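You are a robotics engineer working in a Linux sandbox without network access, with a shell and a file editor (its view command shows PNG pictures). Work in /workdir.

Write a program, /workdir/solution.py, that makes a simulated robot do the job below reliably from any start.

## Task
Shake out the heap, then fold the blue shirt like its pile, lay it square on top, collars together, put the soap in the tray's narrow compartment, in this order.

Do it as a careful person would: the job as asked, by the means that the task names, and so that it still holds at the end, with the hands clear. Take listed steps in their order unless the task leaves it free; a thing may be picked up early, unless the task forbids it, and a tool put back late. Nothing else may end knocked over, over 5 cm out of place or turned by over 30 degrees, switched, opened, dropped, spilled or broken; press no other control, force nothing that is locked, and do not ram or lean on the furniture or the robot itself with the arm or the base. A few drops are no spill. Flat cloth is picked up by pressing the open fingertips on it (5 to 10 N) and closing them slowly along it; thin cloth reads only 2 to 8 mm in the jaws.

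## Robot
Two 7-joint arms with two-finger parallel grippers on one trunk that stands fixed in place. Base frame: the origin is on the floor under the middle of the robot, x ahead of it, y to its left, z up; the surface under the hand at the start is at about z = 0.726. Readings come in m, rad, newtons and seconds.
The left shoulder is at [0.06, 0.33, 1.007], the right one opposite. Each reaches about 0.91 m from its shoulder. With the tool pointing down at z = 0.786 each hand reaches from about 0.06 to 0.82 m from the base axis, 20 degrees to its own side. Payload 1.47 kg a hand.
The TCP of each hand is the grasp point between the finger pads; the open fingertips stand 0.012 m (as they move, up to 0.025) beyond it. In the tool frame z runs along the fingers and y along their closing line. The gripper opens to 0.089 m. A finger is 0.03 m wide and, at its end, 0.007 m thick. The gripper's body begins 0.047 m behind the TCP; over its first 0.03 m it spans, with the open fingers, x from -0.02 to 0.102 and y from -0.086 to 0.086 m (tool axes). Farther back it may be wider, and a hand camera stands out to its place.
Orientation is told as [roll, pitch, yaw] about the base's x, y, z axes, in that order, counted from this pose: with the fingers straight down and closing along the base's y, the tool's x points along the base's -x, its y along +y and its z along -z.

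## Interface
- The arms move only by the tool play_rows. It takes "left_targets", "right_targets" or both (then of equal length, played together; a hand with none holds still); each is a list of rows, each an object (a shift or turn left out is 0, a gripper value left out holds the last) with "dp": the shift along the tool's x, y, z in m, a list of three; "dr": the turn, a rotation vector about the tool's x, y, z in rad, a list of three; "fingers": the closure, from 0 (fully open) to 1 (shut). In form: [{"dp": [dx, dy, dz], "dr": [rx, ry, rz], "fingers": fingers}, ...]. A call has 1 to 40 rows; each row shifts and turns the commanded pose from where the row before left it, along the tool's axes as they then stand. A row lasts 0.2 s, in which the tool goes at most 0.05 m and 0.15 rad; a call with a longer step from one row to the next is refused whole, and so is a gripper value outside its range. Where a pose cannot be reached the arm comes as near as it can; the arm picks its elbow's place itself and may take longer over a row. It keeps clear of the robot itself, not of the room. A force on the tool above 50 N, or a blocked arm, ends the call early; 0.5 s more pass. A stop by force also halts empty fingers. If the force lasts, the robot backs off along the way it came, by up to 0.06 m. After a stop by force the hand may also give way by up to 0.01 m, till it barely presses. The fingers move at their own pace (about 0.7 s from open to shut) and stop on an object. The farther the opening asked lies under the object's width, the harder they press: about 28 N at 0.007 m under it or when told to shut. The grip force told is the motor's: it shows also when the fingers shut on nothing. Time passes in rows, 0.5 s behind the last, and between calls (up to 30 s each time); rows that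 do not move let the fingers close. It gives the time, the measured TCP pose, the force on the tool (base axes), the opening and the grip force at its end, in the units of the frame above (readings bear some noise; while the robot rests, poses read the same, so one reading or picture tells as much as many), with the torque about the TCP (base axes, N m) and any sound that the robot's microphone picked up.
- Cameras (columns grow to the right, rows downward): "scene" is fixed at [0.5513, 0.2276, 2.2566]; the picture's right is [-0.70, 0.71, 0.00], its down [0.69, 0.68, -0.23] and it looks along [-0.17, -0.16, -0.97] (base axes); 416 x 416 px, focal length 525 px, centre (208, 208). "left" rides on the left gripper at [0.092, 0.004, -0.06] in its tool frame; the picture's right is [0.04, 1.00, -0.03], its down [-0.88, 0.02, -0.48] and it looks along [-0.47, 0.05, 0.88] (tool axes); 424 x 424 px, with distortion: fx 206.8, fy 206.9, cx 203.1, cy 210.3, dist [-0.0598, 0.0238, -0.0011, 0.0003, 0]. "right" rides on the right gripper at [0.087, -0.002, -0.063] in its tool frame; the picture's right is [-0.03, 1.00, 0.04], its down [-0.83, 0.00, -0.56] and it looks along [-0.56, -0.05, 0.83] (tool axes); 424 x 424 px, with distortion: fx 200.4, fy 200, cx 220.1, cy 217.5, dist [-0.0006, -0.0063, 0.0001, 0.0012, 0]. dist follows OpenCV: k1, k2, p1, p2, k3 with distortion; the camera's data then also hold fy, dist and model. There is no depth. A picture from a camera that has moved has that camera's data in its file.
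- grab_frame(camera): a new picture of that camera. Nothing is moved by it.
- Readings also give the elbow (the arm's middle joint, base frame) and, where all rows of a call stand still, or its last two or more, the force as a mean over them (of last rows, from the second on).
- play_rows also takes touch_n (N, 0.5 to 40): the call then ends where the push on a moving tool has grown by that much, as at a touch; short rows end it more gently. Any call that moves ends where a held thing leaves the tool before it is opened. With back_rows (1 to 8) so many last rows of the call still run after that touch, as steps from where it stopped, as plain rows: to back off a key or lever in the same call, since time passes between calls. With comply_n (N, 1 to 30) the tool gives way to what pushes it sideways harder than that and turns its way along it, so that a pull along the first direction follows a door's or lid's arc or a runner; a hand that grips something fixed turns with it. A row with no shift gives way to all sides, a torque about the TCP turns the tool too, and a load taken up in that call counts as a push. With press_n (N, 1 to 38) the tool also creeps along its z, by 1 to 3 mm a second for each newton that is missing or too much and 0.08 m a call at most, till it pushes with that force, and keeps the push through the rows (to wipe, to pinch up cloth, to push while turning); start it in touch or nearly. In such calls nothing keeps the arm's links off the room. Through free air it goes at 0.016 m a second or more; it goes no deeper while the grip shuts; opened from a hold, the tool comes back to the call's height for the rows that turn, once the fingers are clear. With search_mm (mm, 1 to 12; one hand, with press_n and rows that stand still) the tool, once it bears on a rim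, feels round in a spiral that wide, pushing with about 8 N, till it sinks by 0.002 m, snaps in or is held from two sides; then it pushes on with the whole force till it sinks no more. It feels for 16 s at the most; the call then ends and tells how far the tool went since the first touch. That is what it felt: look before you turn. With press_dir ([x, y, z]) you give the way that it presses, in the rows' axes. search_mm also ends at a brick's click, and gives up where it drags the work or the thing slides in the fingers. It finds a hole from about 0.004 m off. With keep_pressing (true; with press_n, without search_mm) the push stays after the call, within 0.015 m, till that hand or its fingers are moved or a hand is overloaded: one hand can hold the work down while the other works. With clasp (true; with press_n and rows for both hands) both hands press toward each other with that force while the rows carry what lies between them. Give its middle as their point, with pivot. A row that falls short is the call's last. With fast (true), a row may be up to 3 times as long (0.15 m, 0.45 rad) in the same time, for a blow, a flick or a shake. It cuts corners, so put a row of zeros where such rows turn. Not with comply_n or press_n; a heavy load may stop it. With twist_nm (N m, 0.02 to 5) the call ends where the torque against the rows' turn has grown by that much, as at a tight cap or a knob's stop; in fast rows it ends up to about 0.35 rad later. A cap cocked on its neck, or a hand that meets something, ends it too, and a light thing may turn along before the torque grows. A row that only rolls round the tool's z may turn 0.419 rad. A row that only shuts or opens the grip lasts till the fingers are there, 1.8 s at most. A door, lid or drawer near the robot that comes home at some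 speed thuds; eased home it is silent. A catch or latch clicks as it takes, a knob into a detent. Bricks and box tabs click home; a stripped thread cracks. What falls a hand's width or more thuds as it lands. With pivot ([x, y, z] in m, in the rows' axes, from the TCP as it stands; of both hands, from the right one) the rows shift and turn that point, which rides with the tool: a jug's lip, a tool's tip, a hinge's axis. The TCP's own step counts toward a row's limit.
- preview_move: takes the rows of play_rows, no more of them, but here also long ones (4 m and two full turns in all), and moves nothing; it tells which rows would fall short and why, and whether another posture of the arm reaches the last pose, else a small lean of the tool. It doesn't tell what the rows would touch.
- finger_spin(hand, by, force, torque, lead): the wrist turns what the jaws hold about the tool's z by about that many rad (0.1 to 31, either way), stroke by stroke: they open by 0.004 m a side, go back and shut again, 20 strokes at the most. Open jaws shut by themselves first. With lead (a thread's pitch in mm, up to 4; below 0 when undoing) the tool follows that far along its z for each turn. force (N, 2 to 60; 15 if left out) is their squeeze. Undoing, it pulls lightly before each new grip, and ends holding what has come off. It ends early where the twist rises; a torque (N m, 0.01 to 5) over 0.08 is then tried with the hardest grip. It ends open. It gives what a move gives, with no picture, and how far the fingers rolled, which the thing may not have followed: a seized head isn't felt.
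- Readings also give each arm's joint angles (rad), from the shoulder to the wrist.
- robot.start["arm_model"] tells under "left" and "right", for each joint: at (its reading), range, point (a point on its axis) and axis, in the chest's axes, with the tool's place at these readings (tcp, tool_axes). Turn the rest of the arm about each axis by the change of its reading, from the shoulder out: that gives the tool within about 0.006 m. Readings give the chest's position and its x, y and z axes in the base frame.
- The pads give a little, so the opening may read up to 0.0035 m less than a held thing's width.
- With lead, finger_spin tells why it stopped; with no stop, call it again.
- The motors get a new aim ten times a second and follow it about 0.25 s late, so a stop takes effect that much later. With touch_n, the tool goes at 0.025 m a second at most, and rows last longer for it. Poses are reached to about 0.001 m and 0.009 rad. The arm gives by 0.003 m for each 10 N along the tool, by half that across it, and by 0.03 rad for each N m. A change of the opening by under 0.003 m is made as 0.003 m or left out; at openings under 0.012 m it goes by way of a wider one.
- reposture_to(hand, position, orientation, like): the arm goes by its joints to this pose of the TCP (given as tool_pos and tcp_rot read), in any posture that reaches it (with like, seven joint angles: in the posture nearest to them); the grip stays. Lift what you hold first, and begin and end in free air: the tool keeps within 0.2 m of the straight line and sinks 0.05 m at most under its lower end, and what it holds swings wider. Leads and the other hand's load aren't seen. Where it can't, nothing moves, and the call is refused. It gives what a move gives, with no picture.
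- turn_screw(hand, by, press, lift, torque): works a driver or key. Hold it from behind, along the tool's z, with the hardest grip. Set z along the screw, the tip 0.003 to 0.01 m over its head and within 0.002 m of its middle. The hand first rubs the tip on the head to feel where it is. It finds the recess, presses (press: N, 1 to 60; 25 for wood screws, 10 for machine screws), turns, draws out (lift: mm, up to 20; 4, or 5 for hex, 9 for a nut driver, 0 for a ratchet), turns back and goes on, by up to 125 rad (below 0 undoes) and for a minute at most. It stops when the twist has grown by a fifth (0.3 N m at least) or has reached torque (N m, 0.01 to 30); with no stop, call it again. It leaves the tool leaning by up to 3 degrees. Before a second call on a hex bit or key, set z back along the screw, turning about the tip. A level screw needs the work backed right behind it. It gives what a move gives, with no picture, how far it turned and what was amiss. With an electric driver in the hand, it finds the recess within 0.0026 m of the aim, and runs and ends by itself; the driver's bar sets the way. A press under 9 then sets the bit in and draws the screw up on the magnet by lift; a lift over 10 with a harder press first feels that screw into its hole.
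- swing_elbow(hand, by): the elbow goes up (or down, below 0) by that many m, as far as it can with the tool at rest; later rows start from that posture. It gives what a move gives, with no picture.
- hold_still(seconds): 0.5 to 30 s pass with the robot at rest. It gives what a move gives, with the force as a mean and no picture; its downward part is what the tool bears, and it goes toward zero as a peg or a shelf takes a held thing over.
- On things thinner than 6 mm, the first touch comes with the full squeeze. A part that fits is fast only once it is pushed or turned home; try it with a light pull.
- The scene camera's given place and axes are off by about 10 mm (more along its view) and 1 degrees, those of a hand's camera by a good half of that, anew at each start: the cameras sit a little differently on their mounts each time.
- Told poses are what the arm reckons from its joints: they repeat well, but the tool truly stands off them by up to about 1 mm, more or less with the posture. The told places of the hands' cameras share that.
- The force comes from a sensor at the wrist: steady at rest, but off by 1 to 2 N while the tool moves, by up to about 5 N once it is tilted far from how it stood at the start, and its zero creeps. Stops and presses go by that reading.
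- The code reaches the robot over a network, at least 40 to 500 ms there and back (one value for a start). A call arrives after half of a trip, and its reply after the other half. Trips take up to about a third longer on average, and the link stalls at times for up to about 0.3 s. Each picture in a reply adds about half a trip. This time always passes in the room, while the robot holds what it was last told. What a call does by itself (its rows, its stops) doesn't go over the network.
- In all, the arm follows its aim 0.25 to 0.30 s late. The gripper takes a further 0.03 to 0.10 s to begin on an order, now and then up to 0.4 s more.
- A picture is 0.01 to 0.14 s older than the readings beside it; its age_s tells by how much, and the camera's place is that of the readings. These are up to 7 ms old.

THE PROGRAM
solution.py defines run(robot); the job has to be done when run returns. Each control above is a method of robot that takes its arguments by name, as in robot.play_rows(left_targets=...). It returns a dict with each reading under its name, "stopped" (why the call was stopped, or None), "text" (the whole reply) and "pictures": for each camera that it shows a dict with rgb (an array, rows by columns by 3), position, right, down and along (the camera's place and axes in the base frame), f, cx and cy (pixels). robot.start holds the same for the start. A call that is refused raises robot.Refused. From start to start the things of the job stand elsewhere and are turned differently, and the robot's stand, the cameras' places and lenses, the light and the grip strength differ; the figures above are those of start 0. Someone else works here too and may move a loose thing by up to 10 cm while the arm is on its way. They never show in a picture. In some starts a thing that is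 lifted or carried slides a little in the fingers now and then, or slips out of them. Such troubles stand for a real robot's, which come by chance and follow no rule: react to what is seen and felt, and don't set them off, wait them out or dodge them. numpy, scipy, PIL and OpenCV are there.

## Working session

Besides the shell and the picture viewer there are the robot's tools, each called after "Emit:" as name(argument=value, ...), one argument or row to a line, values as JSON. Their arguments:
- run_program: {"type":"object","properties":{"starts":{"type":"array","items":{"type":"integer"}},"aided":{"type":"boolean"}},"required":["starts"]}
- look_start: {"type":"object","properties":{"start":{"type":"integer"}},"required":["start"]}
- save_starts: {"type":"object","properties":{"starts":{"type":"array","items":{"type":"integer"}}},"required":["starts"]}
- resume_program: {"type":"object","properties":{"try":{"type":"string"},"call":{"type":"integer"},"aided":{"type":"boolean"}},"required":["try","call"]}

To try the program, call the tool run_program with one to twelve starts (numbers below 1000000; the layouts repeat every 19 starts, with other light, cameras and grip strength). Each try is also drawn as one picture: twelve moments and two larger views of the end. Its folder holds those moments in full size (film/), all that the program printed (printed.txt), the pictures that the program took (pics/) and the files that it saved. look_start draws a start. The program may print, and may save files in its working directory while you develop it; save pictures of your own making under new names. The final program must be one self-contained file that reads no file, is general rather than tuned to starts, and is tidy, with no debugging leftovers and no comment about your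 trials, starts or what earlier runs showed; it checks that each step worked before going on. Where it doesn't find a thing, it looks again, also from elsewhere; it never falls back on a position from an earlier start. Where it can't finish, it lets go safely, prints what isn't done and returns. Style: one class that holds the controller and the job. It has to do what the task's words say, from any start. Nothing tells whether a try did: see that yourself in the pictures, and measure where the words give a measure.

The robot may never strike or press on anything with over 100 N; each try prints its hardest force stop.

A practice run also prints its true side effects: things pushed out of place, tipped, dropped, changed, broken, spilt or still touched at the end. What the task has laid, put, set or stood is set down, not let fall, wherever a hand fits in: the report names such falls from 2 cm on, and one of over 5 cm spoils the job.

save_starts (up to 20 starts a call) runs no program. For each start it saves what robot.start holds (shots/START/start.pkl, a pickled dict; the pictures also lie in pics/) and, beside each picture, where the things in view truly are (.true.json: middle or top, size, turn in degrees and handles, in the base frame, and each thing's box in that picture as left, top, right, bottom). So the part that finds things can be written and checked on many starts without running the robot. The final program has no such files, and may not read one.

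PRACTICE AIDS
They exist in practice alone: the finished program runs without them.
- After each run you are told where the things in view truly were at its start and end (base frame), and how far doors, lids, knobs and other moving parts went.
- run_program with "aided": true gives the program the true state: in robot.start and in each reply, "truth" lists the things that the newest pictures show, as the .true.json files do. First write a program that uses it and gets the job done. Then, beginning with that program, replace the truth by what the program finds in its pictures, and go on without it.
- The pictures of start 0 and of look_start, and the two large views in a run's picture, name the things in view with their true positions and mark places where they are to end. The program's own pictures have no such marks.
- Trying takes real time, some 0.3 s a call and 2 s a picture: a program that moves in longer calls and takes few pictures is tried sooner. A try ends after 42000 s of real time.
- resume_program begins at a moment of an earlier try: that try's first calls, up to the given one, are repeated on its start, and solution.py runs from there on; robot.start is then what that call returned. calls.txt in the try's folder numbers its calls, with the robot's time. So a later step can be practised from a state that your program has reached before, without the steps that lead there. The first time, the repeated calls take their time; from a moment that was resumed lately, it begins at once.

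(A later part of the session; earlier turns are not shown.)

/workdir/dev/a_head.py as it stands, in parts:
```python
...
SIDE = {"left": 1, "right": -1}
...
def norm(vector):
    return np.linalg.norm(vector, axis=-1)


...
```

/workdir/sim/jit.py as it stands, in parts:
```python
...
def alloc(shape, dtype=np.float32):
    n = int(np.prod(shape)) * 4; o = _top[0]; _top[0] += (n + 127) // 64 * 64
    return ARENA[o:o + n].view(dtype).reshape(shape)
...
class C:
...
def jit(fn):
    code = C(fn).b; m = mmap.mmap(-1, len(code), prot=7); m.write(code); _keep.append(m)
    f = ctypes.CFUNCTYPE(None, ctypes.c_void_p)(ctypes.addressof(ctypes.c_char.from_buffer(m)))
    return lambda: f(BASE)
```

View /workdir/dbg/t.png

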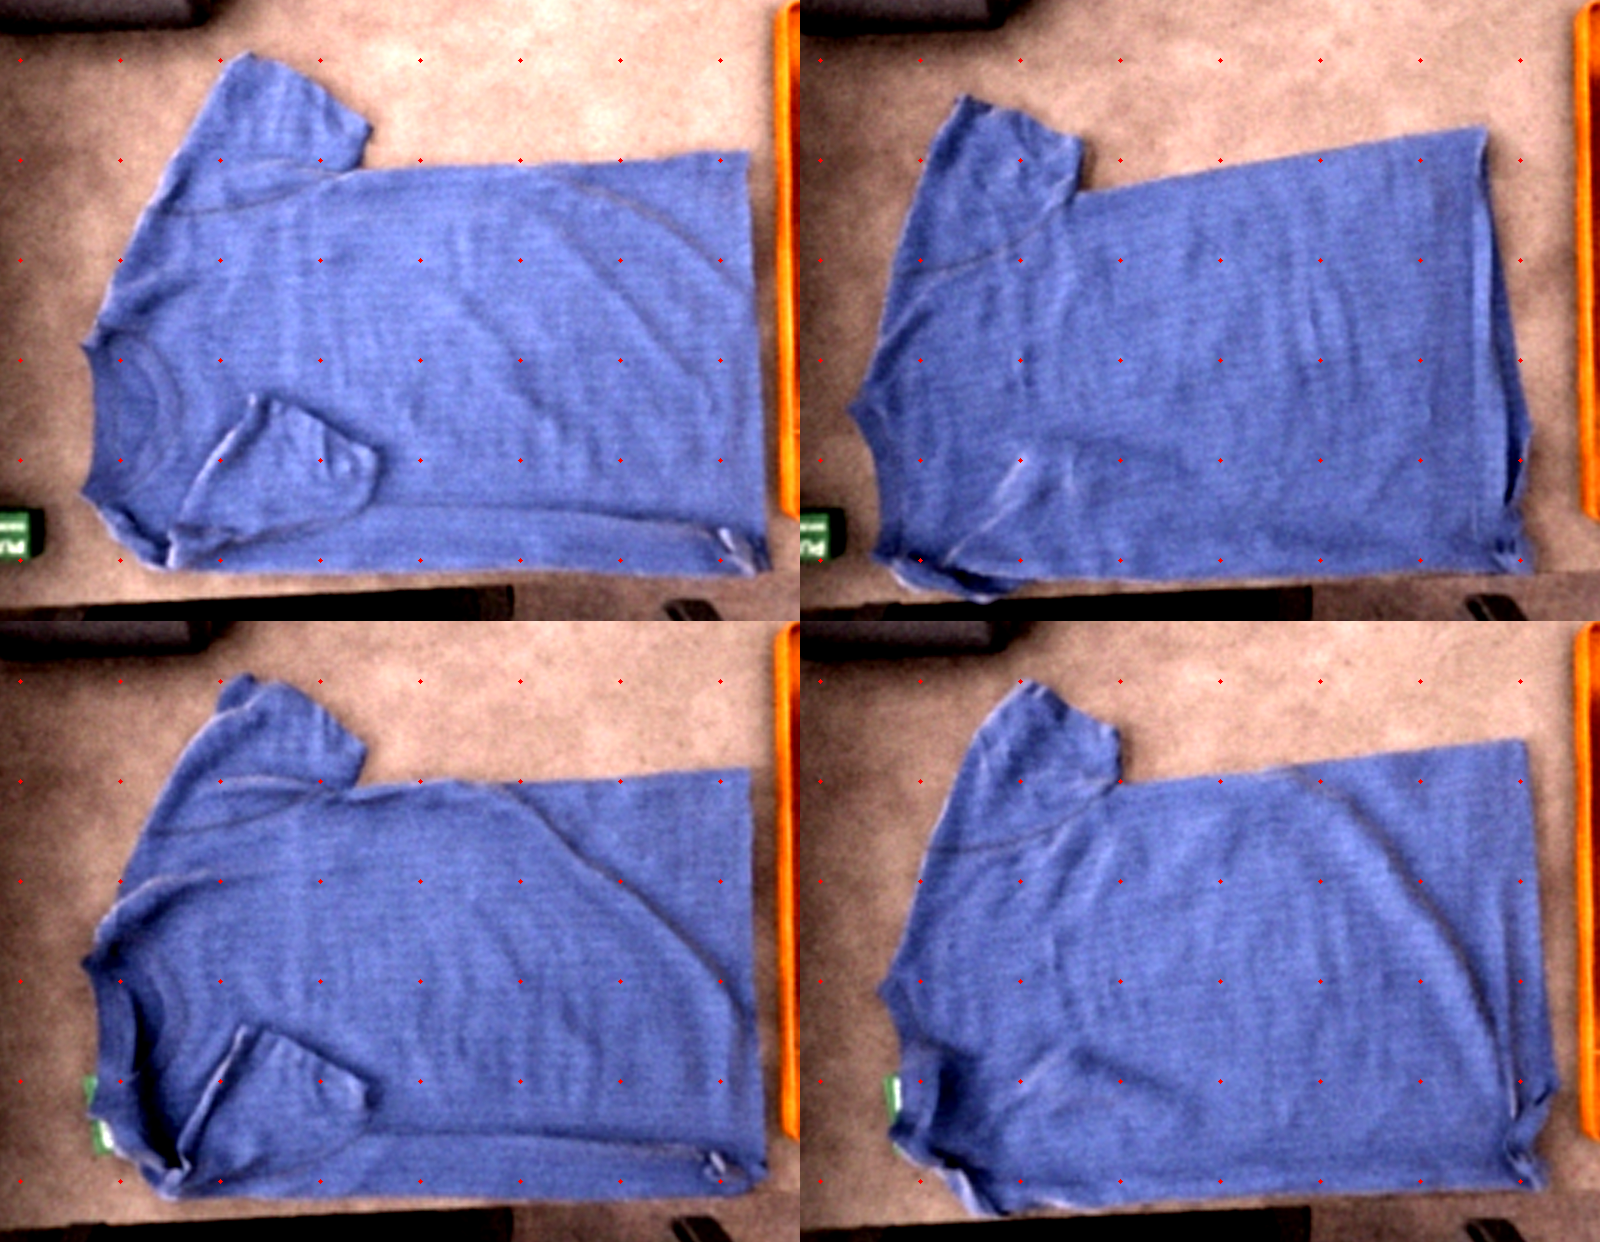

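```bash
cd /workdir/sim && cat > cloth.py <<'EOF'
"""two-ply shirt, small-step PBD, bench frame (u, v, h)"""
import os; os.environ.setdefault('OPENBLAS_NUM_THREADS', '1')
import numpy as np, cv2
from scipy.spatial import Delaunay, cKDTree
from jit import jit, alloc
cv2.setNumThreads(1)
def mesh(d=.0241):
    def line(a, b): a, b = np.array(a), np.array(b); n = max(1, round(np.linalg.norm(b-a)/d)); return list(a+(b-a)*np.arange(n)[:, None]/n)
    H, A, CL, CU, HN = (.241, 0), (.241, .392), (.292, .380), (.368, .503), (.073, .668)
    P, T, ply, idx = [], [], [], {}
    for side in (0, 1):
        neck = [HN, (.064, .642), (.048, .618), (.026, .603), (0, .598)] if side == 0 else [HN, (.049, .657), (.025, .651), (0, .649)]
        parts = [(line((0, 0), H), 0), (line(H, A), 1), (line(A, CL), 1), (line(CL, CU), 0), (line(CU, HN), 1), (neck, 0)]
        B = np.array(sum([p for p, s in parts], [])); seam = sum([[s or (i == 0 and k > 0) for i in range(len(p))] for k, (p, s) in enumerate(parts)], [])
        full = np.r_[B, B[-2:0:-1]*[-1, 1]].astype(np.float32)
        G = [(x, y) for x in np.arange(0, .4, .241/round(.241/d)) for y in np.arange(0, .7, .392/round(.392/d)) if cv2.pointPolygonTest(full, (x, y), True) > .5*d]
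        Q = np.r_[B, G]; seam += [0]*len(G); jit_ = np.random.RandomState(side).randn(*Q.shape)*1e-6
        tri = [t for t in Delaunay(Q+jit_).simplices if cv2.pointPolygonTest(full, tuple(Q[t].mean(0)), True) > 1e-3 and Q[t, 0].max() > 1e-3]
        for m in (1, -1):
            ids = []
            for q, s in zip(Q*[m, 1], seam):
                k = (round(q[0], 4)+0., round(q[1], 4), 2 if s else side)
                if k not in idx: idx[k] = len(P); P.append(q); ply.append(k[2])
                ids.append(idx[k])
            T += [np.array(ids)[t][::m*(1-2*side)] for t in tri if not (side and all(seam[i] for i in t))]
    P, T, ply = np.array(P), np.array(T), np.array(ply)
    def split(i):
        if len(i) <= 8: return list(i)
        Z = np.c_[P[i], (ply[i] == 1)*9]; i = i[np.argsort(Z[:, np.ptp(Z, axis=0).argmax()]+1e-3*Z.sum(1), kind='stable')]; n = (len(i)+15)//16*8
        return split(i[:n])+split(i[n:])
    o = np.array(split(np.arange(len(P)))); return P[o], np.argsort(o)[T], ply[o]
UV, TRI, PLY = mesh(float(os.environ.get('MESH', .0241))); N = len(UV); NT = len(TRI)
ed = {}
for t in TRI:
    for i in range(3): ed.setdefault(tuple(sorted((t[i], t[i-1]))), []).append(t[i-2])
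rs = np.random.RandomState(0); EDG = np.array(list(ed))[rs.permutation(len(ed))]; NE = len(EDG)
BND = np.array([[*e, *o] for e, o in ed.items() if len(o) == 2 and not (PLY[e[0]] == 2 and PLY[e[1]] == 2)]); BND = BND[rs.permutation(len(BND))]; NB = len(BND)
def A(a, dt=np.float32): a = np.asarray(a); b = alloc(a.shape, dt); b[:] = a; return b
X, XP, V, W, NRM, PINV, DX = [alloc((N+8, 4)) for _ in range(7)]
E = A(EDG, np.int32); EP = alloc((NE, 4)); B = A(BND, np.int32); BW = alloc((NB, 8)); T = A(np.c_[TRI, TRI[:, 0]], np.int32)
MC = 200000; CI = alloc((MC, 8), np.int32); CW = alloc((MC, 8)); CN = alloc((MC, 4)); NC = alloc(8, np.int32); ACT = alloc(MC, np.int32)
PAR = alloc(32); DT, TH, MUT, MUC, DAMP, AIR, HOR = range(7)
# every vertex owns up to 3 edges and 2 triangles
from scipy.sparse import csr_matrix; from scipy.sparse.csgraph import maximum_bipartite_matching
def own(prims, k):
    r = np.repeat(np.arange(len(prims)), prims.shape[1]*k); c = (prims[:, :, None]*k+np.arange(k)).ravel()
    m = maximum_bipartite_matching(csr_matrix((np.ones(len(r)), (r, c)), shape=(len(prims), N*k)), 'column'); m = np.where(m < 0, prims[:, 0], m//k)
    o = np.argsort(m, kind='stable'); return o, A(np.searchsorted(m[o], np.arange(N+9)), np.int32)
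o, ES = own(EDG, 3); E2 = A(EDG[o], np.int32); o, TS = own(TRI, 2); T2 = A(T[o], np.int32)
NG = (N+7)//8
VL, VH, KL, KH = [alloc((N+8, 4)) for _ in range(4)]; KL[:] = 9; KH[:] = -9
EL, EH = alloc((NE, 4)), alloc((NE, 4)); TL, TU = alloc((NT, 4)), alloc((NT, 4)); GL, GH = alloc((NG, 4)), alloc((NG, 4))
BOX = alloc((8, 4, 4)); CAP = alloc((8, 4, 4)); UP = (0., 0., 1., 0.); FLAT = (1., 1., 0., 0.)
def vt():
    p = X[a]; q = X[b]; e0 = X[c]-q; e1 = X[d]-q; r = p-q
    d00 = dot(e0, e0); d01 = dot(e0, e1); d11 = dot(e1, e1); r0 = dot(r, e0); r1 = dot(r, e1); den = rcp(d00*d11-d01*d01+1e-14)
    s = (d11*r0-d01*r1)*den; t = (d00*r1-d01*r0)*den
    if s+t > 1:
        q = e1-e0; t = sat(dot(r-e0, q)*rcp(dot(q, q)+1e-12)); s = 1-t
    elif s < 0: t = sat(r1*rcp(d11+1e-12)); s = 0.
    elif t < 0: s = sat(r0*rcp(d00+1e-12)); t = 0.
    n = r-s*e0-t*e1; w0 = 1.; w1 = s+t-1; w2 = -s; w3 = -t
def ee():
    p = X[a]; q = X[c]; e0 = X[b]-p; e1 = X[d]-q; r = p-q
    d00 = dot(e0, e0); d01 = dot(e0, e1); d11 = dot(e1, e1); r0 = dot(r, e0); r1 = dot(r, e1)
    s = sat((d01*r1-r0*d11)*rcp(d00*d11-d01*d01+1e-14)); t = sat((d01*s+r1)*rcp(d11+1e-12)); s = sat((d01*t-r0)*rcp(d00+1e-12))
    n = r+s*e0-t*e1; w0 = 1-s; w1 = s; w2 = t-1; w3 = -t
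def keep():
    p = V[a]*w0+V[b]*w1+V[c]*w2+V[d]*w3; q = PAR[TH]+.0006+PAR[HOR]*sqrt(dot(p, p))
    if dot(n, n) < q*q and k < MC:
        CI[k, 0] = a; CI[k, 1] = b; CI[k, 2] = c; CI[k, 3] = d; CI[k, 4] = kind; CN[k] = n; k += 1
def broad():
    m = X[0]*0
    for i in range(N): m += V[i]
    m = m*(1./N)
    for i in range(N):
        p = X[i]; q = p+(V[i]-m)*PAR[HOR]; r = PAR[TH]*.5+.0003; VL[i] = min(p, q)-r; VH[i] = max(p, q)+r
    for i in range(N):
        p = VL[i]; q = VH[i]
        for j in range(ES[i], ES[i+1]):
            a = E2[j, 0]; b = E2[j, 1]; r = min(VL[a], VL[b]); EL[j] = r; p = min(p, r); r = max(VH[a], VH[b]); EH[j] = r; q = max(q, r)
        for j in range(TS[i], TS[i+1]):
            a = T2[j, 0]; b = T2[j, 1]; c = T2[j, 2]; r = min(min(VL[a], VL[b]), VL[c]); TL[j] = r; p = min(p, r); r = max(max(VH[a], VH[b]), VH[c]); TU[j] = r; q = max(q, r)
        KL[i] = p; KH[i] = q
    for g in range(NG):
        p = KL[g*8]; q = KH[g*8]
        for i in range(g*8, g*8+8): p = min(p, KL[i]); q = max(q, KH[i])
        GL[g] = p; GH[g] = q
    k = 0
    for g in range(NG):
        for h in range(g, NG):
            if anyneg(min(GH[g]-GL[h], GH[h]-GL[g])): continue
            for i in range(g*8, g*8+8):
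                p = KL[i]; q = KH[i]
                if anyneg(min(q-GL[h], GH[h]-p)): continue
                for j in range(h*8, h*8+8):
                    if j > i and not anyneg(min(q-KL[j], KH[j]-p)) and k < MC: ACT[k] = i; ACT[k+1] = j; k += 2
    ACT[k] = -1
def narrow():
    k = 0
    for g in range(MC):
        i = ACT[g*2]; j = ACT[g*2+1]
        if i < 0: break
        kind = 0
        for h in range(2):
            a = i; i = j; j = a
            for f in range(TS[i], TS[i+1]):
                if anyneg(min(VH[a]-TL[f], TU[f]-VL[a])): continue
                b = T2[f, 0]; c = T2[f, 1]; d = T2[f, 2]
                if a == b or a == c or a == d: continue
                vt(); keep()
        kind = 1
        for e in range(ES[i], ES[i+1]):
            lo = EL[e]; hi = EH[e]
            if anyneg(min(hi-KL[j], KH[j]-lo)): continue
            a = E2[e, 0]; b = E2[e, 1]
            for f in range(ES[j], ES[j+1]):
                if anyneg(min(hi-EL[f], EH[f]-lo)): continue
                c = E2[f, 0]; d = E2[f, 1]
                if a == c or a == d or b == c or b == d: continue
                ee()
                if w0*w1*w2*w3 > 1e-5: keep()
    NC[0] = k
def refresh():
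    j = 0
    for k in range(NC[0]):
        a = CI[k, 0]; b = CI[k, 1]; c = CI[k, 2]; d = CI[k, 3]
        if CI[k, 4] == 0: vt()
        else: ee()
        n = n*rsqrt(dot(n, n)+1e-14)
        if dot(n, CN[k]) < 0: n = -n
        CN[k] = n; CW[k, 0] = w0; CW[k, 1] = w1; CW[k, 2] = w2; CW[k, 3] = w3
        q = w0*w0*W[a]+w1*w1*W[b]+w2*w2*W[c]+w3*w3*W[d]; CW[k, 4] = rcp(max(q, .5))
        if q > .15: ACT[j] = k; j += 1
    NC[1] = j
    for i in range(N): NRM[i] = 0.
    for f in range(NT):
        a = T[f, 0]; b = T[f, 1]; c = T[f, 2]; p = X[a]; n = cross(X[b]-p, X[c]-p); NRM[a] += n; NRM[b] += n; NRM[c] += n
    for i in range(N): n = NRM[i]; NRM[i] = n*rsqrt(dot(n, n)+1e-14)
def step():
    dt = PAR[DT]
    for i in range(N):
        v = V[i]; n = NRM[i]; s = dot(v, n); w0 = W[i]
        v = (v-(v*PAR[DAMP]+UP*9.81+n*(s*abs(s)*PAR[AIR]))*dt)*w0+PINV[i]*(1-w0); p = X[i]; XP[i] = p; X[i] = p+v*dt
    for k in range(NB):
        a = B[k, 0]; b = B[k, 1]; c = B[k, 2]; d = B[k, 3]; w0 = BW[k, 0]; w1 = BW[k, 1]; w2 = BW[k, 2]; w3 = BW[k, 3]
        xa = X[a]; xb = X[b]; xc = X[c]; xd = X[d]; n = (xa*w0+xb*w1+(xc*w2+xd*w3))*BW[k, 4]
        X[a] = xa-n*(w0*W[a]); X[b] = xb-n*(w1*W[b]); X[c] = xc-n*(w2*W[c]); X[d] = xd-n*(w3*W[d])
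    for k in range(NE):
        a = E[k, 0]; b = E[k, 1]; xa = X[a]; xb = X[b]; n = xb-xa; s = dot(n, n); t = rsqrt(s+1e-12); n = n*t; s = s*t-EP[k, 0]
        n = n*(max(s*EP[k, 1], s*EP[k, 2])+dot(V[b]-V[a], n)*EP[k, 3]); X[a] = xa+n*W[a]; X[b] = xb-n*W[b]
    for j in range(NC[1]):
        k = ACT[j]; a = CI[k, 0]; b = CI[k, 1]; c = CI[k, 2]; d = CI[k, 3]; w0 = CW[k, 0]; w1 = CW[k, 1]; w2 = CW[k, 2]; w3 = CW[k, 3]
        xa = X[a]; xb = X[b]; xc = X[c]; xd = X[d]; n = CN[k]; p = xa*w0+xb*w1+(xc*w2+xd*w3); s = PAR[TH]-dot(p, n)
        if s > 0:
            p = p-(XP[a]*w0+XP[b]*w1+(XP[c]*w2+XP[d]*w3)); t = dot(p, n); s = max(min(s, s*.04-t*.8), 0.); p = p-n*t
            n = (n*s-p*min(PAR[MUC]*s*rsqrt(dot(p, p)+1e-20), 1.))*CW[k, 4]
            X[a] = xa+n*(w0*W[a]); X[b] = xb+n*(w1*W[b]); X[c] = xc+n*(w2*W[c]); X[d] = xd+n*(w3*W[d])
    for i in range(N):
        xa = X[i]
        if W[i] > .5:
            for j in range(NC[2]):
                r = xa-BOX[j, 0]; q = BOX[j, 3]
                if lz(r) < lz(q)+PAR[TH]:
                    p = r-BOX[j, 1]*max(min(dot(r, BOX[j, 1]), lx(q)), -lx(q))-BOX[j, 2]*max(min(dot(r, BOX[j, 2]), ly(q)), -ly(q)); p = p*FLAT; t = sqrt(dot(p, p))
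                    n = UP+p*rcp(t+.003); n = n*rsqrt(dot(n, n)); s = (lz(q)+PAR[TH]*.5-t-lz(r))*lz(n)
                    if s > 0 and t < .06 and s < .02:
                        p = xa-XP[i]; t = dot(p, n); s = max(min(s, 1e-4-t), 0.); p = p-n*t; xa = xa+n*s-p*min(BOX[j, 3, 3]*s*rsqrt(dot(p, p)+1e-20), 1.)
            xa = xa*(1., 1., 1., 0.); X[i] = xa
        V[i] = (xa-XP[i])/dt
ONE3 = (1., 1., 1., 0.)
import ast, jit as J
_v = J.C.val; J.C.val = lambda s, n: tuple(e.value for e in n.elts) if isinstance(n, ast.Tuple) else _v(s, n)
def steps():
    for it in range(NC[3]): step()
broad_, narrow_, refresh_, steps_ = jit(broad), jit(narrow), jit(refresh), jit(steps)
# z-buffer seen from above, on the program's map
RU, RV = 460, 730; ZB = alloc(RU*RV); FB = alloc((RU*RV, 4)); ATT = alloc((N+8, 4)); IB = alloc(RU*RV, np.int32)
@jit
def raster():
    for f in range(NT):
        a = T[f, 0]; b = T[f, 1]; c = T[f, 2]; p = DX[a]; e0 = DX[b]-p; e1 = DX[c]-p
        lo = max(min(min(p, DX[b]), DX[c])+.999, 0.); hi = min(max(max(p, DX[b]), DX[c])+1, (460., 730., 0., 0.)); den = 1/(lx(e0)*ly(e1)-ly(e0)*lx(e1)+1e-9)
        i1 = int(lx(hi)); j1 = int(ly(hi))
        for i in range(int(lx(lo)), i1):
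            for j in range(int(ly(lo)), j1):
                x = float(i)-lx(p); y = float(j)-ly(p); s = (x*ly(e1)-y*lx(e1))*den; t = (y*lx(e0)-x*ly(e0))*den
                if min(min(s, t), 1-s-t) > -.001:
                    z = lz(p+e0*s+e1*t); k = i*RV+j
                    if z > ZB[k]: ZB[k] = z; FB[k] = ATT[a]*(1-s-t)+ATT[b]*s+ATT[c]*t; IB[k] = f
DEFAULT = dict(dt=.0005, th=.003, mut=.5, muc=.5, damp=.8, air=2., k=110., shear=.2, comp=.08, bend=4e-6, mass=.13)
class Cloth:
    def __init__(s, **par):
        s.set(**par); s.flat()
    def set(s, **par):
        s.p = p = {**DEFAULT, **getattr(s, 'p', {}), **par}; m = p['mass']/N; h2 = p['dt']**2/m
        PAR[:7] = p['dt'], p['th'], p['mut'], p['muc'], p['damp'], p['air'], .008; NC[3] = round(.004/p['dt'])
        e = UV[EDG[:, 0]]-UV[EDG[:, 1]]; L = np.linalg.norm(e, axis=1); dg = (2*e[:, 0]*e[:, 1]/L**2)**2
        edge = np.array([len(ed[tuple(x)]) == 1 or (PLY[x] == 2).all() for x in EDG])
        s.k = k = p['k']*np.where(edge, 1, p['shear']**dg); s.L = L
        EP[:] = np.c_[L, k*h2, np.minimum(k, p['k']*p['comp'])*h2, .03*p['dt']+0*L]
        for i, b in enumerate(BND):
            w = np.linalg.svd(np.c_[UV[b], np.ones(4)].T)[2][-1]; e = UV[b[1]]-UV[b[0]]; l = np.linalg.norm(e); hs = abs((UV[b[2:]]-UV[b[0]])@[e[1], -e[0]])/l
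            w = w/w[2]/hs[0]; kb = p['bend']*l/(hs.sum()/2)*(w@w); BW[i, :4] = w/np.linalg.norm(w); BW[i, 4] = kb*h2/(1+kb*h2)
        s.boxes([])
    def boxes(s, extra):
        bs = [((.37, -.015), 0, (.4, .6), 0, s.p['mut'])]+list(extra); NC[2] = len(bs)
        for j, (c, a, half, top, mu) in enumerate(bs): BOX[j] = [*c, 0, 0], [np.cos(a), np.sin(a), 0, 0], [-np.sin(a), np.cos(a), 0, 0], [*half, top, mu]
    def flat(s, at=(.25, -.2), ang=np.pi/2, up=1):
        ey = np.array([np.cos(ang), np.sin(ang)]); ex = np.array([ey[1], -ey[0]])*up
        X[:N, :2] = at+UV[:, :1]*ex+UV[:, 1:]*ey; X[:N, 2] = s.p['th']*(1.2+up*np.array([.6, -.6, 0])[PLY]); V[:] = 0; W[:] = 1; s.grips = {}; s.t = 0
    def save(s): return X.copy(), V.copy(), W.copy(), {h: dict(g) for h, g in s.grips.items()}
    def load(s, st): X[:], V[:], W[:] = st[:3]; s.grips = {h: dict(g) for h, g in st[3].items()}
    def run(s, dur, goals={}):
        """goals: hand -> (tip place, 3x3 axes or None), reached linearly"""
        n = max(1, round(dur/.008)); PINV[:] = 0
        for h, g in s.grips.items():
            p, R = goals.get(h, (g['p'], None)); R = g['R'] if R is None else R; g['p'], g['R'] = np.array(p, float), R
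            PINV[g['i'], :3] = (p+g['o']@R.T-X[g['i'], :3])/(n*.008)
        for _ in range(n): broad_(); narrow_(); refresh_(); steps_(); refresh_(); steps_()
        s.t += n*.008
    def pinch(s, h, at, R, gap=.04, top_only=False, floor=-1):
        """pin what lies between the jaws"""
        x = X[:N, :3]; at = np.array(at, float); ey = R[:2, 1]/np.linalg.norm(R[:2, 1]); d = x[:, :2]-at[:2]
        e = np.maximum(abs(d@ey)/(gap/2), abs(d@[ey[1], -ey[0]])/.016); i = np.nonzero((e < 1) & (W[:N, 0] > 0) & (x[:, 2] < at[2]+.06) & (x[:, 2] > floor))[0]
        if top_only and len(i):
            k = i[x[i, 2].argmax()]; i = i[(np.linalg.norm(UV[i]-UV[k], axis=1) < .06) & ((PLY[i] == PLY[k]) | (PLY[i] == 2) | (PLY[k] == 2) | (top_only == 2))]
        if not len(i): return False
        o = x[i]-at; a = o[:, :2]@ey; o[:, :2] -= .75*a[:, None]*ey; o[:, 2] = o[:, 2]*.6+.6*(gap/2-abs(a))
        s.grips[h] = dict(i=i, o=o@R, p=at, R=R); W[i] = 0; return True
    def release(s, h):
        if h in s.grips: W[s.grips.pop(h)['i']] = 1
    def force(s, h):
        if h not in s.grips: return np.zeros(3)
        m = np.zeros(N); m[s.grips[h]['i']] = 1; sg = m[EDG[:, 0]]-m[EDG[:, 1]]; k = sg != 0; d = (X[EDG[k, 1]]-X[EDG[k, 0]])[:, :3]; l = np.linalg.norm(d, axis=1)
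        return (sg[k]*s.k[k]*np.maximum(l-s.L[k], 0)/l)@d
    def view(s, att=None, eye=None):
        x = X[:N, :3].copy()
        if eye is not None: x[:, :2] = eye[:2]+(x[:, :2]-eye[:2])*((eye[2]-.003)/np.maximum(eye[2]-x[:, 2:], .05))
        DX[:N, :3] = np.c_[(.8-x[:, 0])/.002, (.7-x[:, 1])/.002, x[:, 2]]; ATT[:N] = np.c_[UV, PLY == 0, PLY == 1] if att is None else att; ZB[:] = -1; raster()
        return ZB.reshape(RU, RV).copy(), FB.reshape(RU, RV, 4).copy()
    def image(s, label='', eye=None):
        z, a = s.view(eye=eye); m = z > -1; front = a[..., 2] > a[..., 3]; im = np.zeros((RU, RV, 3))+[150, 160, 175]; z0 = np.zeros_like(z)
        for j in range(1, NC[2]):
            q = BOX[j, 0, :2]+np.array([[1, 1], [1, -1], [-1, -1], [-1, 1]])*BOX[j, 3, :2]@BOX[j, 1:3, :2]; q = np.int32(([.8, .7]-q)[:, ::-1]/.002)
            cv2.fillPoly(im, [q], (60, 130, 220)); cv2.fillPoly(z0, [q], float(BOX[j, 3, 2]))
        im[m] = [190, 125, 105]; im[m & front] = [200, 150, 105]; im[m & (np.hypot(a[..., 0], (a[..., 1]-.668)*np.where(front, 1, 2.2)) < .098)] = [120, 60, 60]
        im[m & (a[..., 1] < .012)] = [90, 90, 200]; im[m & (abs(a[..., 0]) > .243)] *= [.8, 1.15, 1]
        z = np.where(m, np.maximum(z, 0), z0); g = np.gradient(cv2.GaussianBlur(z, (0, 0), 1), .002); im *= np.clip(1+.35*(g[0]*.5+g[1])+40*np.minimum(z-cv2.GaussianBlur(z, (0, 0), 3), 0), .4, 1.4)[..., None]
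        im = np.clip(im, 0, 255).astype(np.uint8); im[0::50, 0::50] = 0; im[1::50, 0::50] = 0; im = im[70:440, 50:600].copy(); cv2.putText(im, label, (3, 16), 0, .6, (0, 0, 0), 1); return im
    def side(s, axis=0, label=''):
        keep = X.copy(); X[:, 0], X[:, 1], X[:, 2] = keep[:, 2]-.04, keep[:, axis]-.15*(axis == 0), (.7-keep[:, 1-axis]); n = NC[2]; NC[2] = 1; im = s.image(label); X[:] = keep; NC[2] = n; return im
def sheet(ims, cols=4, width=1900, path='/workdir/dbg/t.png'):
    ims = list(ims)
    while len(ims) % cols: ims.append(ims[0]*0)
    im = np.vstack([np.hstack(ims[i:i+cols]) for i in range(0, len(ims), cols)]); k = min(1, width/im.shape[1]); cv2.imwrite(path, cv2.resize(im, None, fx=k, fy=k, interpolation=cv2.INTER_AREA))
EOF
cat > lab.py <<'EOF'
from cloth import *
import time, pickle
np.set_printoptions(precision=3, suppress=True, linewidth=200)
HANDS = ('left', 'right'); SIDE = dict(left=1, right=-1)
def Rz(y): return np.array([[np.cos(y), np.sin(y), 0], [np.sin(y), -np.cos(y), 0], [0, 0, -1.]])
class Lab(Cloth):
    def grab(s, g, gap=.045, top=()):
        ok = [s.pinch(h, [*p, .002], Rz(y), gap, h in top) for h, (p, y) in g.items()]; s.run(.25); return all(ok)
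    def go(s, *legs, speed=.5, rest=.5):
        hs = list(s.grips); path = [np.array([s.grips[h]['p'] for h in hs])]
        for leg in legs:
            a = path[-1]; b = np.array([leg.get(h, a[i]) for i, h in enumerate(hs)], float)
            n = 5*max(leg.get('rows', 1), int(np.ceil(np.linalg.norm(b-a, axis=1).max()/(.198*leg.get('speed', speed)))))
            path += list(a+(b-a)*(np.arange(1, n+1)/n)[:, None, None])
        p = q = path[0]
        for t in path+[path[-1]]*round(rest/.04):
            q = q+.4*(t-q); p = p+.4*(q-p); s.run(.04, {h: (p[i], None) for i, h in enumerate(hs)})
    def drop(s):
        for h in HANDS: s.release(h)
        s.run(.4)
    def tension(s): return (s.force('right')-s.force('left'))[1]/2
    def at(s, x, y): d = np.linalg.norm(UV-[x, y], axis=1); i = np.argsort(d)[:10]; return np.linalg.lstsq(np.c_[UV[i]-[x, y], np.ones(10)], X[i, :3], rcond=None)[0][2]
    def pts(s): z = s.view()[0]; return [.8, .7]-np.argwhere(z > -1)*.002
    def edge(s, axis, at): p = s.pts(); p = p[abs(p[:, 1-axis]-at) < .004][:, axis]; return p.min(), p.max()
    def two(s, ul, ur, yl=-np.pi/2, yr=np.pi/2, inset=.028, **k):
        q, p = np.array([ul, s.edge(1, ul)[1]-inset]), np.array([ur, s.edge(1, ur)[0]+inset]); s.grab({'left': (q, yl), 'right': (p, yr)}, **k); return np.linalg.norm(q-p), (q+p)[1]/2
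    def hang(s, sp, D, m, lim=.62):
        s.go({h: s.grips[h]['p']+[0, -SIDE[h]*.015, .2] for h in HANDS}, P(.25, sp, D+.05, m), rest=.8)
        while s.tension() < 1.2 and sp < lim: sp += .025; s.go(P(.25, sp, D+.05, m))
        return sp
    def lay(s, sp, D, m, u):
        far = min(u+D, .5); s.go(P(far, sp, D+.03, m, speed=.3), P(far, sp, D-.03, m, speed=.15), P(u+.2, sp, .2, m), P(u, sp, .015, m, speed=.25), speed=.35)
def P(u, s, z, m=0., **k): return {**{h: [u, m+SIDE[h]*s/2, z] for h in HANDS}, **k}
EOF
cat > t1.py <<'EOF'
from lab import *
import sys
c = Lab(**eval('dict(%s)' % ''.join(sys.argv[1:]))); print(N, NE, NT); t0 = time.time(); c.flat((.27, -.2), up=-1); c.run(.3); ims = [c.image('flat')]; m = .09
s, _ = c.two(.27+.16, .27+.205, 0, 0); s = c.hang(.55, .58, m); print(s, c.force('left'), c.force('right'), NC); ims += [c.side(1, 'hang')]
c.lay(s, .52, m, 0); c.drop(); ims += [c.image('laid')]
s, _ = c.two(c.at(0, .65)[0]+.135, max(c.at(.24, 0)[0], c.at(-.24, 0)[0])-.095); m = .175
s = c.hang(s+.02, .5, m); print(s, c.tension()); c.go(P(0, s, .53, m), P(0, s, .46, m, speed=.15), P(.38, s, .06, m), P(.40, s, .015, m, speed=.15), speed=.3); c.drop(); ims += [c.image('far')]
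u = .14; s, m = c.two(u, u); c.go(P(u+.03, s+.02, .10, m), P(u+.15, s+.03, .22, m), P(u+.17, s+.03, .19, m), P(u, s+.03, .015, m, speed=.2), speed=.25); c.drop(); ims += [c.image('near')]
vc = c.pts()[:, 1].max()-.36; a, b = c.edge(0, vc); s = b-a-.06; u = (a+b)/2; c.grab({'left': ([a+.026, vc], -.5), 'right': ([b-.026, vc], .6)}, .04); st = c.save()
Q = lambda u, v, z: {h: [u-SIDE[h]*s/2, v, z] for h in HANDS}
c.go(Q(u, vc+.03, .09), Q(u, vc+.19, .21), Q(u, vc+.19, .18), Q(u, vc, .03), speed=.2); c.drop(); ims += [c.image('tuck')]; print(NC)
c.load(st); c.go(Q(u, vc, .42), speed=.25, rest=1); ims += [c.side(0, 'hung')]; c.go(Q(u, vc-.33, .03), speed=.2); c.drop(); ims += [c.image('hung+laid')]
print(c.t, time.time()-t0); sheet(ims)
EOF
python3 t1.py
```

```text
1160 3408 2246
0.5750000000000001 [-0.03  -1.471 -0.871] [-0.02   1.148 -0.572] [939 805   1   8   0   0   0   0]
0.6203891527444177 2.1778014711197136
[3878 3878    1    8    0    0    0    0]
32.05599999999955 13.037642240524292
```

View /workdir/dbg/t.png

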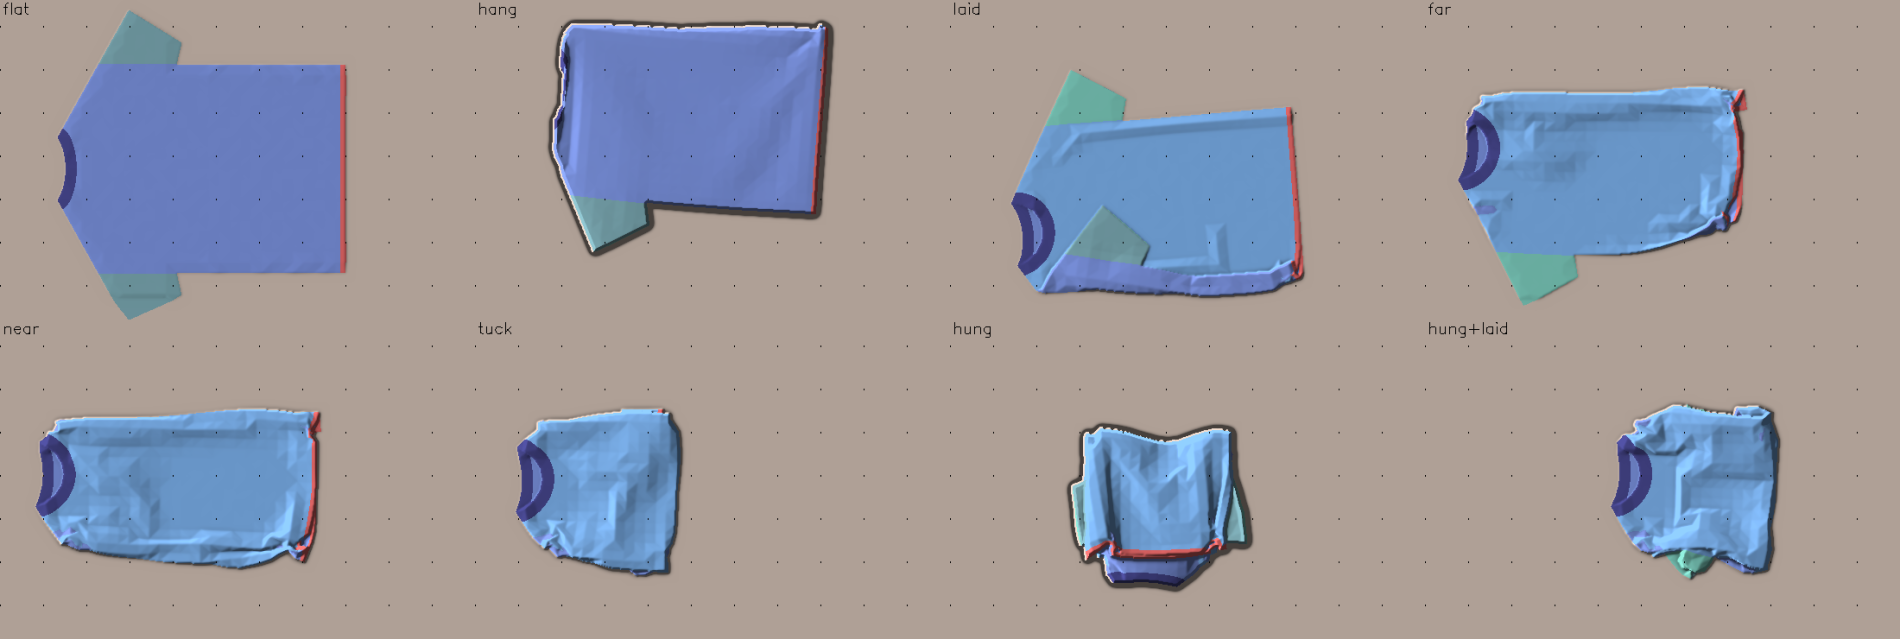

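```bash
cd /workdir/sim && python3 - <<'EOF'
s=open('cloth.py').read()
s=s.replace("o[:, :2] -= .75*a[:, None]*ey; o[:, 2] = o[:, 2]*.6+.6*(gap/2-abs(a))","o[:, :2] -= .2*a[:, None]*ey")
s=s.replace("CW[k, 4] = rcp(max(q, .5))\n        if q > .15","CW[k, 4] = rcp(max(q, .25))\n        if q > .01")
s=s.replace("s*.04-t*.8","s*.12-t*.7")
s=s.replace("    def view(s,","""    def crossings(s):
        x = X[:N, :3].astype(float); pr = cKDTree(x[EDG].mean(1)).sparse_distance_matrix(cKDTree(x[TRI].mean(1)), .035, output_type='ndarray'); e, t = EDG[pr['i']], TRI[pr['j']]
        k = ~(e[:, :, None] == t[:, None]).any((1, 2)); e, t = e[k], t[k]; M = np.stack([x[e[:, 0]]-x[e[:, 1]], x[t[:, 1]]-x[t[:, 0]], x[t[:, 2]]-x[t[:, 0]]], -1)+1e-9*np.eye(3)
        w = np.linalg.solve(M, (x[e[:, 0]]-x[t[:, 0]])[..., None])[..., 0]; return int(((w > 0).all(1) & (w[:, 0] < 1) & (w[:, 1]+w[:, 2] < 1)).sum())
    def view(s,""")
s=s.replace("cv2.putText(im, label,","cv2.putText(im, f'{label} x{s.crossings()}',")
open('cloth.py','w').write(s)
EOF
python3 t1.py 'comp=.02,bend=2e-6,th=.0035,k=90'
```

```text
1160 3408 2246
0.6000000000000001 [-0.077 -1.467 -0.543] [-0.048  1.351 -0.475] [921 835   1   8   0   0   0   0]
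0.613938580657361 1.293172633993532
[4802 4802    1    8    0    0    0    0]
32.775999999999534 14.094905376434326
```

View /workdir/dbg/t.png

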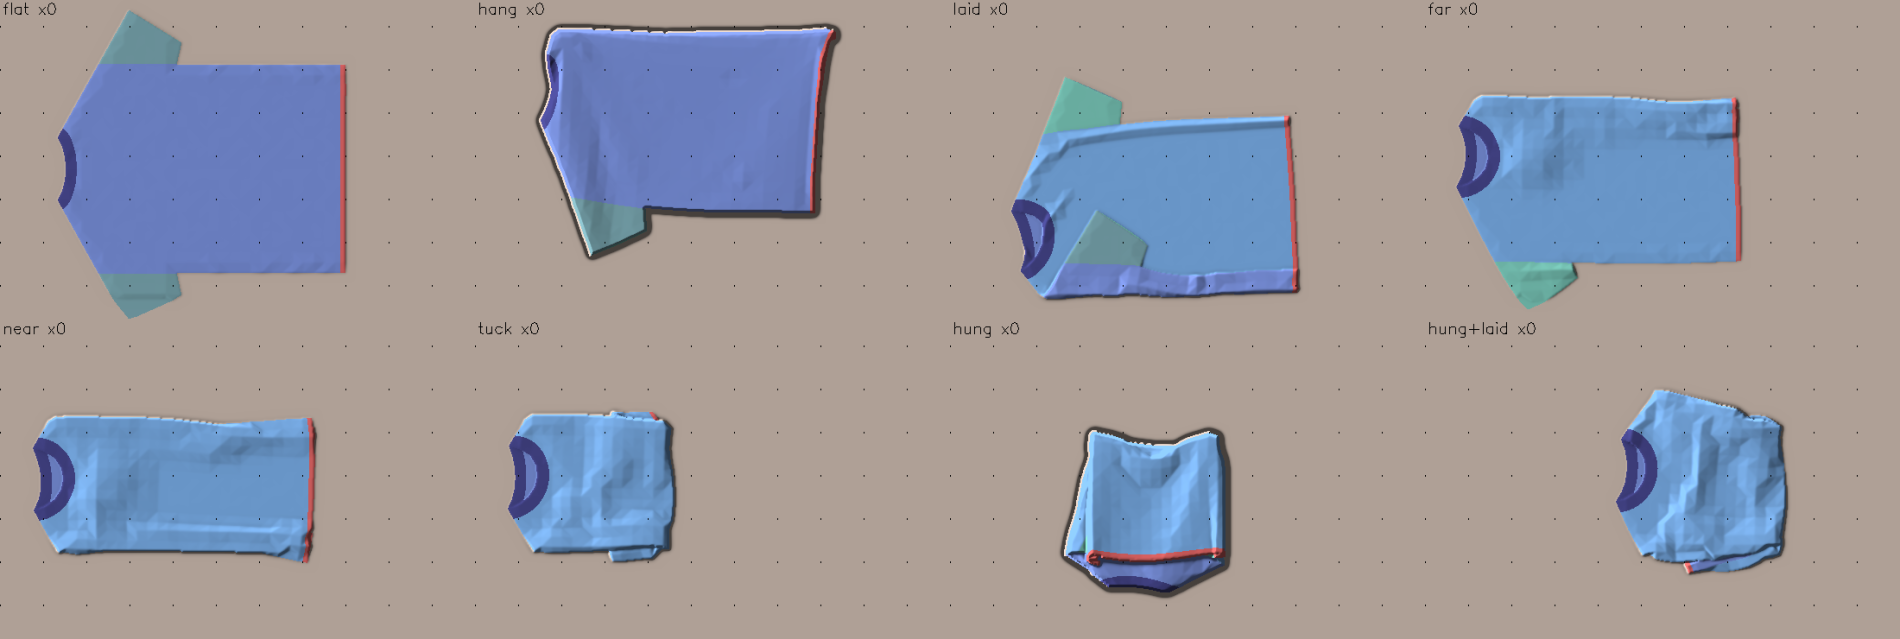

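```bash
cd /workdir/sim && sed -i 's/^DEFAULT = .*/DEFAULT = dict(dt=.0005, th=.003, mut=.5, muc=.5, damp=.8, air=2., k=100., shear=.2, comp=.02, bend=2e-6, mass=.13)/' cloth.py && cat > t2.py <<'EOF'
from lab import *
from multiprocessing import Pool
def job(a):
    top, par = a
    c = Lab(**par); c.flat((.2, -.2)); c.run(.2); ims = []
    s, _ = c.two(.335, .345, top=top); m = .175; s = c.hang(s+.02, .5, m); st = c.save(); ims += [c.side(1, f'hang {top}')]
    c.go(P(0, s, .53, m), P(0, s, .46, m, speed=.15), P(.38, s, .06, m), P(.40, s, .015, m, speed=.15), speed=.3); c.drop(); ims += [c.image('far')]
    c.load(st)
    c.go(P(.36, s, .53, m), P(.36, s, .46, m, speed=.15), P(.06, s, .24, m), P(.2, s, .22, m), P(.32, s, .12, m), P(.42, s, .02, m, speed=.15), speed=.3); c.drop(); ims += [c.image('F')]
    c.flat((.2, -.2)); c.run(.2); s, _ = c.two(.335, .345); s = c.hang(s+.02, .5, m)
    c.go(P(0, s, .53, m), P(0, s, .46, m, speed=.15), P(.38, s, .06, m), P(.40, s, .015, m, speed=.15), speed=.3); c.drop()
    u = .14; s, m = c.two(u, u, top=top); c.go(P(u+.03, s+.02, .10, m), P(u+.15, s+.03, .22, m), P(u+.17, s+.03, .19, m), P(u, s+.03, .015, m, speed=.2), speed=.25); c.drop(); ims += [c.image('near')]
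    return ims
sheet(sum(Pool(2).map(job, [((), {}), (('right',), {}), (('left', 'right'), {}), ((), dict(muc=.8, mut=.4))]), []))
EOF
time python3 t2.py
```

```text
real	0m22.015s
user	0m40.309s
sys	0m0.375s
```

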